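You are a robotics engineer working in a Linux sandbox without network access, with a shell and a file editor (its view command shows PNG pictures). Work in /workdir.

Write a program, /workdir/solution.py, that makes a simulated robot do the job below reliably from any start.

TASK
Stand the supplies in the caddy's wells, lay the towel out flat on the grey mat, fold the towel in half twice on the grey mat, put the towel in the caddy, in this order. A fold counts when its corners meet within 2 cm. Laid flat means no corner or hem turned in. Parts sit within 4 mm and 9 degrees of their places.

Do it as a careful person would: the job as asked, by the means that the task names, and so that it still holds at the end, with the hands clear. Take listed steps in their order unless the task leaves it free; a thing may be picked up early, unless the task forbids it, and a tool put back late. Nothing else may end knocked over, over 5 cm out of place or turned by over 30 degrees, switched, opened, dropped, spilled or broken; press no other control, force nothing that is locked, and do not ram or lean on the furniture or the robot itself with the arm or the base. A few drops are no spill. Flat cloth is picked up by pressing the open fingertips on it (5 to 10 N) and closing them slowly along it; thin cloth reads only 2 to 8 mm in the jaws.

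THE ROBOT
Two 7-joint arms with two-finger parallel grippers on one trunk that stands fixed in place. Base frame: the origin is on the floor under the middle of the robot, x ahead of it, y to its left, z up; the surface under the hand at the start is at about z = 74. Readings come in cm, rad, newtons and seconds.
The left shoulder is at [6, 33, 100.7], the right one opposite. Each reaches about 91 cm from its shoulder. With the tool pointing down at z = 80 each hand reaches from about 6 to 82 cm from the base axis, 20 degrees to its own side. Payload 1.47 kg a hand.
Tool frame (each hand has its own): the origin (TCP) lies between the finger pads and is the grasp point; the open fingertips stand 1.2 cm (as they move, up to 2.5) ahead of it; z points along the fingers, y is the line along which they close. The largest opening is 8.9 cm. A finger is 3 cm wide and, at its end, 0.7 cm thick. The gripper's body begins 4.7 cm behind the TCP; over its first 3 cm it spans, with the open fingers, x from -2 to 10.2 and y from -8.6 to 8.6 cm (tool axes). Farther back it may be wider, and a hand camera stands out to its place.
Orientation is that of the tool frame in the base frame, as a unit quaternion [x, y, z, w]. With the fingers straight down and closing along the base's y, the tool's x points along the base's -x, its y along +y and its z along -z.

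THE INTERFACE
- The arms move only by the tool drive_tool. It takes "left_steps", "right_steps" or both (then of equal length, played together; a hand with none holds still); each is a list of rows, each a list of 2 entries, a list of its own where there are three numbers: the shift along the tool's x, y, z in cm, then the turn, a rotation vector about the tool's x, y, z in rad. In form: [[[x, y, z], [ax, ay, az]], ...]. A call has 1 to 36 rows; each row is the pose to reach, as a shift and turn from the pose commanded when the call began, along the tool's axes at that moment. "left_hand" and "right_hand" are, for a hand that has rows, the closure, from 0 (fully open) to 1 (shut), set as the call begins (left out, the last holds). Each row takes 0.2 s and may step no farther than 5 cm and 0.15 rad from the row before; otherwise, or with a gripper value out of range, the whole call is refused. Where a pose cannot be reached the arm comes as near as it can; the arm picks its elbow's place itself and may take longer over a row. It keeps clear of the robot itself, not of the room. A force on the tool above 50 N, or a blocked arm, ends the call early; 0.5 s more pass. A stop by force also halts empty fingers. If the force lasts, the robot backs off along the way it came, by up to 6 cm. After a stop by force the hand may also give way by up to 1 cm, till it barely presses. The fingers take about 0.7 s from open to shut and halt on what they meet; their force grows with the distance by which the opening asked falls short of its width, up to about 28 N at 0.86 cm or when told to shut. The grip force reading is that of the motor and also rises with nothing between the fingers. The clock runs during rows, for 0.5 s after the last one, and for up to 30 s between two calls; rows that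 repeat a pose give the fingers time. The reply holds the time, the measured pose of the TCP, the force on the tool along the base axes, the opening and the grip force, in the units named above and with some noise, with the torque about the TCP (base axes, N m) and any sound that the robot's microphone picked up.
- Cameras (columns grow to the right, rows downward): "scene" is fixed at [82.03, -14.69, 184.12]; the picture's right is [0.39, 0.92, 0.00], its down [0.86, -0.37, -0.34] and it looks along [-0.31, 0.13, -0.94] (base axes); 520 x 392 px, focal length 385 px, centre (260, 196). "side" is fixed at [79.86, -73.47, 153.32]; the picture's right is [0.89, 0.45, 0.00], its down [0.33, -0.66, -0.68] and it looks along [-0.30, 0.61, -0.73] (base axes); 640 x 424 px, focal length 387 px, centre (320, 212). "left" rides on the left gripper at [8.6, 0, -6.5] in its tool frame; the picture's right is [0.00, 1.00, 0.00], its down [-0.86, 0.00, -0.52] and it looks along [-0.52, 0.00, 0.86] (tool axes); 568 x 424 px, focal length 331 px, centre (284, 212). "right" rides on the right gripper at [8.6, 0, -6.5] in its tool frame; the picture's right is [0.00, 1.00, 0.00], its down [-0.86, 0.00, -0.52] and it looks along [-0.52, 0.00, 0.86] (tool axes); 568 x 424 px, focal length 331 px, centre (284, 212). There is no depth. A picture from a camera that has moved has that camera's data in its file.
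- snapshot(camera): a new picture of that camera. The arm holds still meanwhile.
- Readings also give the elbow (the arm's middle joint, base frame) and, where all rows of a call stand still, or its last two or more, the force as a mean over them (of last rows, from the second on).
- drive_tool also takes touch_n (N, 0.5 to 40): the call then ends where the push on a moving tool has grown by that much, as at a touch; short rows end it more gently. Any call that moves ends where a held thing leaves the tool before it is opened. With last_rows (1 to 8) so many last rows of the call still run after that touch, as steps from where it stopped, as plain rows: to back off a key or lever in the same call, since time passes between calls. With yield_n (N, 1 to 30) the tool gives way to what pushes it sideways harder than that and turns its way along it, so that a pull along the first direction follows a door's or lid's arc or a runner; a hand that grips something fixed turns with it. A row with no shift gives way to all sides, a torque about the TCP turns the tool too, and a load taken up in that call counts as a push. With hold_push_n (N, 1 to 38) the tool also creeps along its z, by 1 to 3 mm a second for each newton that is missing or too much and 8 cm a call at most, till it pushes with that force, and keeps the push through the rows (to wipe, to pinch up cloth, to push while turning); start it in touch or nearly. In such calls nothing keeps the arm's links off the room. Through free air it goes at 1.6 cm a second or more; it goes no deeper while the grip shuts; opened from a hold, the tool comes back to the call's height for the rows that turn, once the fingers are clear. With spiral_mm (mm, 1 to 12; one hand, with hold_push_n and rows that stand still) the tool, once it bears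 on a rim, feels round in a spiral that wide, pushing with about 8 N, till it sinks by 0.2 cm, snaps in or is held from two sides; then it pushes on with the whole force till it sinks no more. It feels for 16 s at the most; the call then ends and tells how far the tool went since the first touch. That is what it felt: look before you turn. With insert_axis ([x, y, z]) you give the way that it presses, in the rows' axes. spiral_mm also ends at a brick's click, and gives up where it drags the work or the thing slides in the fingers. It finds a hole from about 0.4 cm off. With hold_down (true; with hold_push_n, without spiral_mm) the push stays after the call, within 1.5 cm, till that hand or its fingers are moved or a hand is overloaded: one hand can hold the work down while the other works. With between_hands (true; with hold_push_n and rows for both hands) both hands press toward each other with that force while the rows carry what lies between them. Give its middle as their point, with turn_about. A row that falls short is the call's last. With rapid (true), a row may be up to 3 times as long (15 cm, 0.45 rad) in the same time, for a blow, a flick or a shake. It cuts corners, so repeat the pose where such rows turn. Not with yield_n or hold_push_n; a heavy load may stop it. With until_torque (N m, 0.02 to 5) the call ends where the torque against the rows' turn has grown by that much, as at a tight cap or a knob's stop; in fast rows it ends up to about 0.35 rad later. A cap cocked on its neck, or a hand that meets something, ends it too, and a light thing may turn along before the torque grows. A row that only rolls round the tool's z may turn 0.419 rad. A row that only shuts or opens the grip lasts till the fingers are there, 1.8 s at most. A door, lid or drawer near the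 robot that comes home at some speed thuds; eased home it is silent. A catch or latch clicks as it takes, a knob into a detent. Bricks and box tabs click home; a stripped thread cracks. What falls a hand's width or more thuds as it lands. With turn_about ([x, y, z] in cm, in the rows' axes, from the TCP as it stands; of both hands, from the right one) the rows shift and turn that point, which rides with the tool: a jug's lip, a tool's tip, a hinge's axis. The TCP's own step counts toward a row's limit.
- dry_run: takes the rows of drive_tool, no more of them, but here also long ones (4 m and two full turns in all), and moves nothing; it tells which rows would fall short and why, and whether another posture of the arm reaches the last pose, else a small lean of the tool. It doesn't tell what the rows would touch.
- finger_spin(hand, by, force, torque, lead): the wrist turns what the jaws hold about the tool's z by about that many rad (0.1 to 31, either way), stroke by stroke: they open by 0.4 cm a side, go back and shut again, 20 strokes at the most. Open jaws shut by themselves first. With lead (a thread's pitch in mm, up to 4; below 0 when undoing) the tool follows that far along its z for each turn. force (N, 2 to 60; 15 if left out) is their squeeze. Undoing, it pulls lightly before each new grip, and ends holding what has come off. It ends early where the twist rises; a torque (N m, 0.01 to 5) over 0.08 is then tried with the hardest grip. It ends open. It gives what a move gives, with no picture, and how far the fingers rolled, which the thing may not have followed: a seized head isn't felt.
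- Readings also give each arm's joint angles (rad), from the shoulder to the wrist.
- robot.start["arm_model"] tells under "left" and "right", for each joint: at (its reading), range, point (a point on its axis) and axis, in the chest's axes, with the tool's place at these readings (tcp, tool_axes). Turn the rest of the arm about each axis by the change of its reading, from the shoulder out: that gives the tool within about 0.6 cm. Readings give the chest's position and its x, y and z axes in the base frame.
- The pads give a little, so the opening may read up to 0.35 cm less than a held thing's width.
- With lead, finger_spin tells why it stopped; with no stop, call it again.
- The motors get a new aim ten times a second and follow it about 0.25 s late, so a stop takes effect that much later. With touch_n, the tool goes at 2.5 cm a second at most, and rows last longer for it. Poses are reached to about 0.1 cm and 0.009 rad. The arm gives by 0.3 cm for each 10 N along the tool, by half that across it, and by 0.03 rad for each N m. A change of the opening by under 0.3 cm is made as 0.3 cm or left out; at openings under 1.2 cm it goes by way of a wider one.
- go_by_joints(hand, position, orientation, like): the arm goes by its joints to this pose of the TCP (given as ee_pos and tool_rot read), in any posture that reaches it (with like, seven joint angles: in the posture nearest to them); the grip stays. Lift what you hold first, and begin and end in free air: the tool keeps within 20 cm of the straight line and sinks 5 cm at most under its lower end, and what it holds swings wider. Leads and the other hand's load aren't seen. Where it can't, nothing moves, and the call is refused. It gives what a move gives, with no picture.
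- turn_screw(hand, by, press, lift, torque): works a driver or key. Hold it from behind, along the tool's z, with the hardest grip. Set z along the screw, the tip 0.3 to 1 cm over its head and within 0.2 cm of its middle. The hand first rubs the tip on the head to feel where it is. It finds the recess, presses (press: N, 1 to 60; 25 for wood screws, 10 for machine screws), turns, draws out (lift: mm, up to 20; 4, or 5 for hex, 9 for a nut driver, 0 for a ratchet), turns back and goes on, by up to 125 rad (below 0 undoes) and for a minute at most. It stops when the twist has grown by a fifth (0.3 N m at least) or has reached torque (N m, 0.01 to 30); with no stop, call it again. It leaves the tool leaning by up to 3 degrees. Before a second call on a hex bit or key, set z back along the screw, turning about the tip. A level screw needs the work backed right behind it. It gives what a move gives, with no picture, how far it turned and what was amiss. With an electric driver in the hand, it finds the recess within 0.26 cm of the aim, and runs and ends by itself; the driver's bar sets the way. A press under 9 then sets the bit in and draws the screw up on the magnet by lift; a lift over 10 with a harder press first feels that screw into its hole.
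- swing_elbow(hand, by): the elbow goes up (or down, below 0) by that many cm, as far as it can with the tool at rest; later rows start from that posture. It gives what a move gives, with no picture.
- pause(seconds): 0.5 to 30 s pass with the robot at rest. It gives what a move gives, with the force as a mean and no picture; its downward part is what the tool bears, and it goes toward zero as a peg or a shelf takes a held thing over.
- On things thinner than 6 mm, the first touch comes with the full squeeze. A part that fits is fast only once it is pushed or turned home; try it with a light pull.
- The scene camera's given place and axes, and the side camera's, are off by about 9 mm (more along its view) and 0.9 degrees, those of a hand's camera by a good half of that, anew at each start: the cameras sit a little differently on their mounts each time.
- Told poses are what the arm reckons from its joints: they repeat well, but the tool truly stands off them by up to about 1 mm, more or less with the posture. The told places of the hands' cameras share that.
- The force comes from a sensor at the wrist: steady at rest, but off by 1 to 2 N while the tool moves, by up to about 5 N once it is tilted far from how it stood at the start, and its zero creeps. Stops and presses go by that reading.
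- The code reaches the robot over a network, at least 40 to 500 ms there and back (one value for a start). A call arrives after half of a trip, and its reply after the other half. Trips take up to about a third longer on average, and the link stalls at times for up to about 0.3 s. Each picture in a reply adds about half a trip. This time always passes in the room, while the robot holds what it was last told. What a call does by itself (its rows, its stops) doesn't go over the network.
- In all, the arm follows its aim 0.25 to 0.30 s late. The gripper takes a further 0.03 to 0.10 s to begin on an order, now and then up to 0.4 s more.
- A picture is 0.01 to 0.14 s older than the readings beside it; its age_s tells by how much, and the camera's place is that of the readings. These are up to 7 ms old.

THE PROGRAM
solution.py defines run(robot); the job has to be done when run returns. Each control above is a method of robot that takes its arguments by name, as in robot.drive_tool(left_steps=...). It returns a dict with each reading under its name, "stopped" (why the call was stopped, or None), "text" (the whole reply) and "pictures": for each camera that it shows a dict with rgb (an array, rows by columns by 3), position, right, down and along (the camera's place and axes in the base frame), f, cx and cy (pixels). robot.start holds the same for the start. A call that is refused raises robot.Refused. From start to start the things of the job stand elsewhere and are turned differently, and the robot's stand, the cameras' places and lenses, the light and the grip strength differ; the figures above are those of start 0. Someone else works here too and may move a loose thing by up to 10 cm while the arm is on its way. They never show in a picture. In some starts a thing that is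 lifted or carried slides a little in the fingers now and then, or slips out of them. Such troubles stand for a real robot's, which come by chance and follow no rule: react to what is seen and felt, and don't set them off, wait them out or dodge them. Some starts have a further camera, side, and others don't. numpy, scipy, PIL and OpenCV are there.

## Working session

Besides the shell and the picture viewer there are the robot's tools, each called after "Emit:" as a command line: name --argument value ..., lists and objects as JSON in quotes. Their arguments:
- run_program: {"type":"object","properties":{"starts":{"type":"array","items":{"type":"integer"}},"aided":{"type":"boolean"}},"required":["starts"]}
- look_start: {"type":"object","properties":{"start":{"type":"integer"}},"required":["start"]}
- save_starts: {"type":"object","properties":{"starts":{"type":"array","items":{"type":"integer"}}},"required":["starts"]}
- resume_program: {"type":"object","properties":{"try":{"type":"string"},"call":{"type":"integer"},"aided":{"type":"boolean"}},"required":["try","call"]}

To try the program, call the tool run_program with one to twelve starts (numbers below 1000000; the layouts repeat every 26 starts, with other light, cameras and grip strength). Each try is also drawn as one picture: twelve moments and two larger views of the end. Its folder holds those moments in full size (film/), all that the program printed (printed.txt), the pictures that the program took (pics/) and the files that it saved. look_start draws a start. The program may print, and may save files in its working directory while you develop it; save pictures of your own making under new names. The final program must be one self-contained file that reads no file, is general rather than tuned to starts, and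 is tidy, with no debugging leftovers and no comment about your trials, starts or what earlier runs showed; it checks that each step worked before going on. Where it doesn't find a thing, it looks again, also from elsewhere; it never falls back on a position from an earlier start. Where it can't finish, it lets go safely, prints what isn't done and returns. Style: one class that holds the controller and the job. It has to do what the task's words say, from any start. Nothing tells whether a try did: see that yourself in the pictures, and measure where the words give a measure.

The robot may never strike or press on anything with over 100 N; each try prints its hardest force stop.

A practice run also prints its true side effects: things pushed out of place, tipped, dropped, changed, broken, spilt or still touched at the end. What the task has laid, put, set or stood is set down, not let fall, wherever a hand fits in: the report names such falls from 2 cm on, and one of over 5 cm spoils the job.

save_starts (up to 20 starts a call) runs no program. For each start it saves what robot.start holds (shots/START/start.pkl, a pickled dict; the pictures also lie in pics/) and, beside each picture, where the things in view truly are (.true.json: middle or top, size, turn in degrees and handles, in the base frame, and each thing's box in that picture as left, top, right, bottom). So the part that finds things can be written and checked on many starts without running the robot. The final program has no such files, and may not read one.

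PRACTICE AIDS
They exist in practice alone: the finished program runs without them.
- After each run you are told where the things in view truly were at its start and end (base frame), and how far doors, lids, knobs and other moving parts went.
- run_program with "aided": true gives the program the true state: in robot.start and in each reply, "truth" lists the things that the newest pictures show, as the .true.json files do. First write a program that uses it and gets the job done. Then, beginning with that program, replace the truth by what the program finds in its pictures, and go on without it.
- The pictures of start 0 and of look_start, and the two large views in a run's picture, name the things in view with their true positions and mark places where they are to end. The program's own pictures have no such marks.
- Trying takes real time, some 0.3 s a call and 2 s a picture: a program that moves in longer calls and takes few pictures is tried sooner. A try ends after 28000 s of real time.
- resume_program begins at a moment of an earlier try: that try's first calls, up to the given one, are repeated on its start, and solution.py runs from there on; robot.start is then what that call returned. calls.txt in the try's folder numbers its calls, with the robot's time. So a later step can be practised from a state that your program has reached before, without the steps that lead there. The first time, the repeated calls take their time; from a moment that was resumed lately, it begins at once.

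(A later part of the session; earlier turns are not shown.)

```bash
cd /workdir; cat dev/run_stack.py; cat src/f_fold.py
```

```text
VAR=[dict(closed=1),dict(fin='stroke'),dict(fin='pat'),dict(closed=1,drag=3),dict(fin='pat',low=3.5),dict(fin='stroke',comb=1)]
def dia(j):
    C=C4(j); D=(C[j.order[1:],:2]-C[j.order[0],:2])@np.array([[.707,-.707],[.707,.707]])
    return ' '.join(f'{x:.1f},{y:.1f}' for x,y in D)+f' z{C[:,2].max():.1f} R{norm(C[:,None,:2]-C[:,:2]).max():.1f}'
def peek(j,hand,corner,left,ahead):
    inward=-unit(left+ahead)
    j.hover(hand,spot(corner+2.5*inward,7,j.easy(hand,corner,angle(inward))),WIDE); j.picture(hand)
def nudge(j,stack,force):
    _,corner,left,ahead=j.far_side(stack); hand=j.main; inward=-unit(left+ahead)
    peek(j,hand,corner,left,ahead); C=C4(j)[j.order]
    d=C[:3,:2].mean(0)-C[3,:2]; yaw=j.pose(hand)[3]; at=C[3,:2]+3.5*inward
    j.go(hand,spot(at,5,yaw),opening=0); j.go(hand,spot(at,3,yaw),spot(at,.5,yaw),step=1,touch_n=force); j.hold([hand],2,hold_push_n=force); z=j.pose(hand)[2]
    row=np.r_[d,0]@j.axes(hand)
    j.drive({hand:[[(row*k).tolist(),[0,0,0]] for k in (.3,.6,1,1)]},hold_push_n=force); j.rise(hand,7)
    peek(j,hand,corner,left,ahead); D=C4(j)[j.order]-C
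    say(f'\n  nudge F{force} z{z:.1f} d',d.round(1),'moved',' '.join(f'{x:.1f},{y:.1f}' for x,y,z in D),'>',dia(j))
def trial(j,stack,home,closed=0,drag=0,fin=None,low=1.0,comb=0):
    _,corner,left,ahead=j.far_side(stack); hand=j.main; sg=-1 if closed else 1
    if closed: corner=stack.corners[:2][::-j.side][0]; home=home-20*left-16*ahead
    inward=-sg*unit(left+ahead); back=-sg*(.79*left+.61*ahead)
    say('\n  [','closed' if closed else 'loose',drag,low,comb,']')
    if not j.take_stack(hand,corner,inward): return False
    yaw=j.pose(hand)[3]; end=home+2.6*inward
    at=lambda r,h: spot(end+back*r,h,yaw)
    if not j.carry({hand:[spot(corner+20*inward,22,yaw),at(20+drag,30)]},3,settle=3): return False
    j.picture(hand); say('hang',dia(j)); side_snap(j)
    if not j.carry({hand:[at(20+drag,28),at(20+drag,24+.6*drag),at(14,18),at(3,low+2.5),at(0,low)]},2): return False
    if low>2: j.release(hand,opening=5.5)
    elif comb:
        j.hold([hand],2,2.3); j.go(hand,at(-2.5,low),step=1); j.release(hand,opening=4)
    else:
        for o in (2.5,3.7): j.hold([hand],2,o)
        j.release(hand,opening=4.8)
    if fin:
        j.picture(hand); say('>',dia(j),fin)
        if fin=='pat':
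            for a,b in ((6,2),(2,6),(2.6,2.6)):
                p=home-a*left-b*ahead
                j.go(hand,spot(j.pose(hand),5.5,yaw),spot(p,5.5,yaw),opening=0); j.go(hand,spot(p,4,yaw),spot(p,.6,yaw),step=1,touch_n=4); say(f'{j.pose(hand)[2]:.1f}')
        else:
            j.go(hand,spot(home+11*inward,6,yaw),spot(home+10*inward,1.9,yaw),opening=3); j.go(hand,spot(home-.5*inward,1.8,yaw),step=1.2)
        j.rise(hand,8)
    return True
def run(robot):
    j=Dev(robot); tell(j); j.cap=780
    k=int(abs(robot.start['left_ee_pos'][0]+robot.start['right_ee_pos'][1])*1000)%6
    try:
        quick(j); xy=j.in_caddy(28,-5)
        while True:
            stack=j.fold(j.spread(xy)); xy=j.on_mat(*j.bed)
            if stack:
                nudge(j,stack,(2,4)[k%2]); stack=j.measure(j.survey(stack.corners.mean(0),34)); home=j.mat.place[:2]+[j.bed[0]+14,17]
            while stack:
                k+=1; a0=stack.corners.mean(0)
                if not trial(j,stack,home,**VAR[k%6]): say('FAIL'); break
                stack=j.measure(j.survey(home-[8,10],34)); C=C4(j)
                say('>',dia(j),f'a{stack.area:.0f}')
                if norm(C[:,None,:2]-C[:,:2]).max()>4.5 or stack.area<230: break
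                if k%2: peek(j,j.main,*j.far_side(stack)[1:])
            j.drop_towel()
            if j.now['t']>500: break
    except TimeUp: say('TIME')
    except RuntimeError as e: say('ERR',e)
    print({n:j.notes.count(n) for n in set(j.notes)})

    # ---------------------------------------------------------------- folding and stowing

    def swing(self, ends, height, low, outwards, layers=1):
        """Leads held hems over in an arc to (corner, offset) each; looks at the corners on the way."""
        starts = {hand: self.pose(hand) for hand in ends}

        def arc(hand, legs):
            goal = np.add(*ends[hand])
            floor = low + 1.2 * norm(self.reach(hand, spot(goal, 2, 0))[4:])
            return [spot(starts[hand][:2] + (goal - starts[hand][:2]) * share, max(height * rise, floor), starts[hand][3])
                    for share, rise in legs]

        if not self.carry({hand: arc(hand, ((0.1, 0.55), (0.3, 0.95), (0.5, 1), (0.7, 0.9), (0.7, 0.9))) for hand in ends}, 2.5):
            return False
        for hand, outward in zip(ends, outwards):
            corner = self.spot_corner(hand, ends[hand][0], outward, 3, layers)
            ends[hand] = ends[hand][0] if corner is None else corner, ends[hand][1]
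        if not self.carry({hand: arc(hand, ((0.9, 0.55), (1, 0), (1, 0))) for hand in ends}, 2.5):
            return False
        self.release(*ends)
        return True

    def fold_once(self, flat):
        """Both hands lay the near hem on the far one.

        The top layer goes a little to the left, as the outer one takes the longer way in the next fold.
        """
        if not self.take_edge(flat.corners[:2], inset=0.8, opening=3.0):
            return False
        along = unit(flat.corners[2] - flat.corners[3])
        ahead, ends = across(along) * self.side, {}
        for hand, corner in ((self.other, flat.corners[3]), (self.main, flat.corners[2])):
            bite, tab = self.bites[hand], 0.45 if hand == "left" else 0.9
            ends[hand] = corner, (bite @ along - 0.7 * self.side) * along - (bite @ ahead + tab) * ahead
        return self.swing(ends, 7, 2, (unit(ahead - along), unit(ahead + along)))

    def far_side(self, shape):
        """A folded shape's far corners, right and left, and its directions to the left and ahead."""
        near, far = shape.corners[:2][::-self.side], shape.corners[2:][::self.side]
        left = unit(near[1] - near[0] + far[1] - far[0])
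        return *far, left, -across(left)

    def fold_again(self, strip):
        """One hand lays the strip's right end on its left end."""
        first, last, left, ahead = self.far_side(strip)
        self.use(self.main)
        if not self.take_corner(self.main, first, left, -ahead, inset=0.8, opening=3.2, tilt=0.15, aside=6, layers=2):
            return False
        bite = self.bites[self.main]
        offset = (bite @ ahead) * ahead - (bite @ left + 0.8) * left
        return self.swing({self.main: (last, offset)}, 10, 2.5, [unit(ahead + left)], 2)

    def folded(self, shape, length, width):
        """Looks at the towel where that shape lay; gives its new shape if it has that size, else None."""
        shape = self.measure(self.survey(shape.corners.mean(0), 22 + 0.6 * length))
        excess = shape.sides - [length, width, length, width]
        return shape if -2 < excess.min() and excess.max() < 2.2 and shape.bows.max() < 1.6 else None

    def fold(self, flat):
        """Folds the towel in half twice; gives the stack's shape, or None."""
        strip = self.fold_once(flat) and self.folded(flat, 40.2, 15.6)
        return strip and self.fold_again(strip) and self.folded(strip, 20.3, 16)

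    def take_stack(self, hand, corner, inward):
        """Gathers all four corners: the fingertips stand on the mat at both sides of them, and shut."""
        yaw, side = self.easy(hand, corner, angle(inward)), across(inward)
        for width in (8.2, 7.4, 6.6, 5.8):
            if not self.hover(hand, spot(corner + 2.5 * inward, 7, yaw), WIDE):
                break
            seen = self.outline(self.picture(hand), 1.0)
            near = seen.points[seen.real & (norm(seen.points - corner) < 9)]
            if len(near) < 20:
                break
            near = near[np.argsort(near @ inward)]
            low, high = np.minimum.accumulate(near @ side), np.maximum.accumulate(near @ side)
            k = np.searchsorted(high - low, width) - 1
            corner = near[0]
            grip = self.reach(hand, spot(inward * (near[k] @ inward - 1.5) + side * (low[k] + high[k]) / 2, 0, yaw))
            grip[2] = abs(attitude(yaw, grip[4:])[2, :2]) @ [1.5, 5] - 1.25
            self.go(hand, grip + UP * 4, grip + UP * 1.5, grip + UP * 0.3, touch_n=5)
            self.hold([hand], 3, hold_push_n=4)
            if self.pose(hand)[2] > grip[2] + 0.55:
                continue
            for opening in (7.5, 6, 4, 0):
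                self.hold([hand], 2, opening, hold_push_n=4)
            self.go(hand, grip + UP * 4, spot(grip[:2] + 4 * inward, 7, yaw), step=2)
            if self.has_cloth(hand) and not self.shows_cloth(hand, corner + np.linspace(1.5, 3, 4)[:, None] * inward):
                return True
            self.go(hand, grip + UP * 3, step=2)
            self.release(hand, opening=self.opening(hand) + 2.5)
        return False

    def shows_cloth(self, hand, points):
        pic = self.picture(hand)
        return np.nan_to_num(self.sample(pic, "blue", (points - pic.position[:2]) / pic.position[2])).mean() > 0.5

    def stow(self, stack):
        """Hangs the stack from its corners, turns it a quarter and draws it down into the bin."""
        _, corner, left, ahead = self.far_side(stack)
        self.look_at_caddy()
        hand, inward = self.nearer(corner + [0, 7]), -unit(left + ahead)
        self.use(hand)
        if not self.take_stack(hand, corner, inward):
            return False
        yaw = self.pose(hand)[3]
        turned = yaw + wrap(angle(self.caddy.turn[:, 0]) - angle(ahead) - np.pi / 2)

        def over_bin(run, height):
            return spot(self.in_caddy(8.3 - 0.79 * run, BIN_Y - 6 + 0.61 * run), height, turned)

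        up = spot(corner + 20 * inward, 22, yaw), spot(corner + 24 * inward, 30, yaw)
        if not self.carry({hand: [*up, over_bin(20, 31)]}, 3, settle=4):
            return False
        pic = self.picture(hand)
        pic.hidden |= cv2.dilate((self.likeness(pic, "blue") > 0.3).astype(np.uint8), np.ones((9, 9), np.uint8)) > 0
        self.follow_caddy([pic])
        down = over_bin(20, 28), over_bin(20, 24), over_bin(14, 18), over_bin(3, 3.5), over_bin(0, 1)
        if not self.carry({hand: down}, 2):
            return False
        for opening in (2.5, 3.7):
            self.hold([hand], 2, opening)
        self.release(hand, opening=4.8)
        return self.lies_in_bin(self.look_at_caddy())

    def lies_in_bin(self, pic):
        seen = self.outline(pic, 2, 8.5)
        local = (seen.points - self.in_caddy(0, BIN_Y)[:2]) @ self.caddy.turn[:2, :2]
        return 200 < seen.area < 400 and (abs(local) < [13.5, 11.5]).all()

    # ---------------------------------------------------------------- the job

    def stow_towel(self):
        """Spreads, folds and stows the towel; begins anew when one of these goes wrong."""
        self.find_mat()
        xy = self.in_caddy(28, -5)
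        while True:
            self.done = 1
            flat = self.spread(xy)
            self.done = 2
            stack = self.fold(flat)
            self.done += bool(stack)
            if stack and self.stow(stack):
                return
            self.drop_towel()
            xy = self.on_mat(*self.bed)

    def run(self):
        try:
            self.prepare()
            self.stand_supplies()
            self.stow_towel()
            for name in self.empty_wells(self.look_at_caddy()):
                print(f"Not done: the {name} no longer shows in its well.")
        except (RuntimeError, self.robot.Refused) as trouble:
            print(f"Not done: {', '.join(STEPS[self.done:])} ({trouble}).")
            self.let_go()
        for hand in HANDS:
            self.park(hand)


def run(robot):
    Job(robot).run()
```

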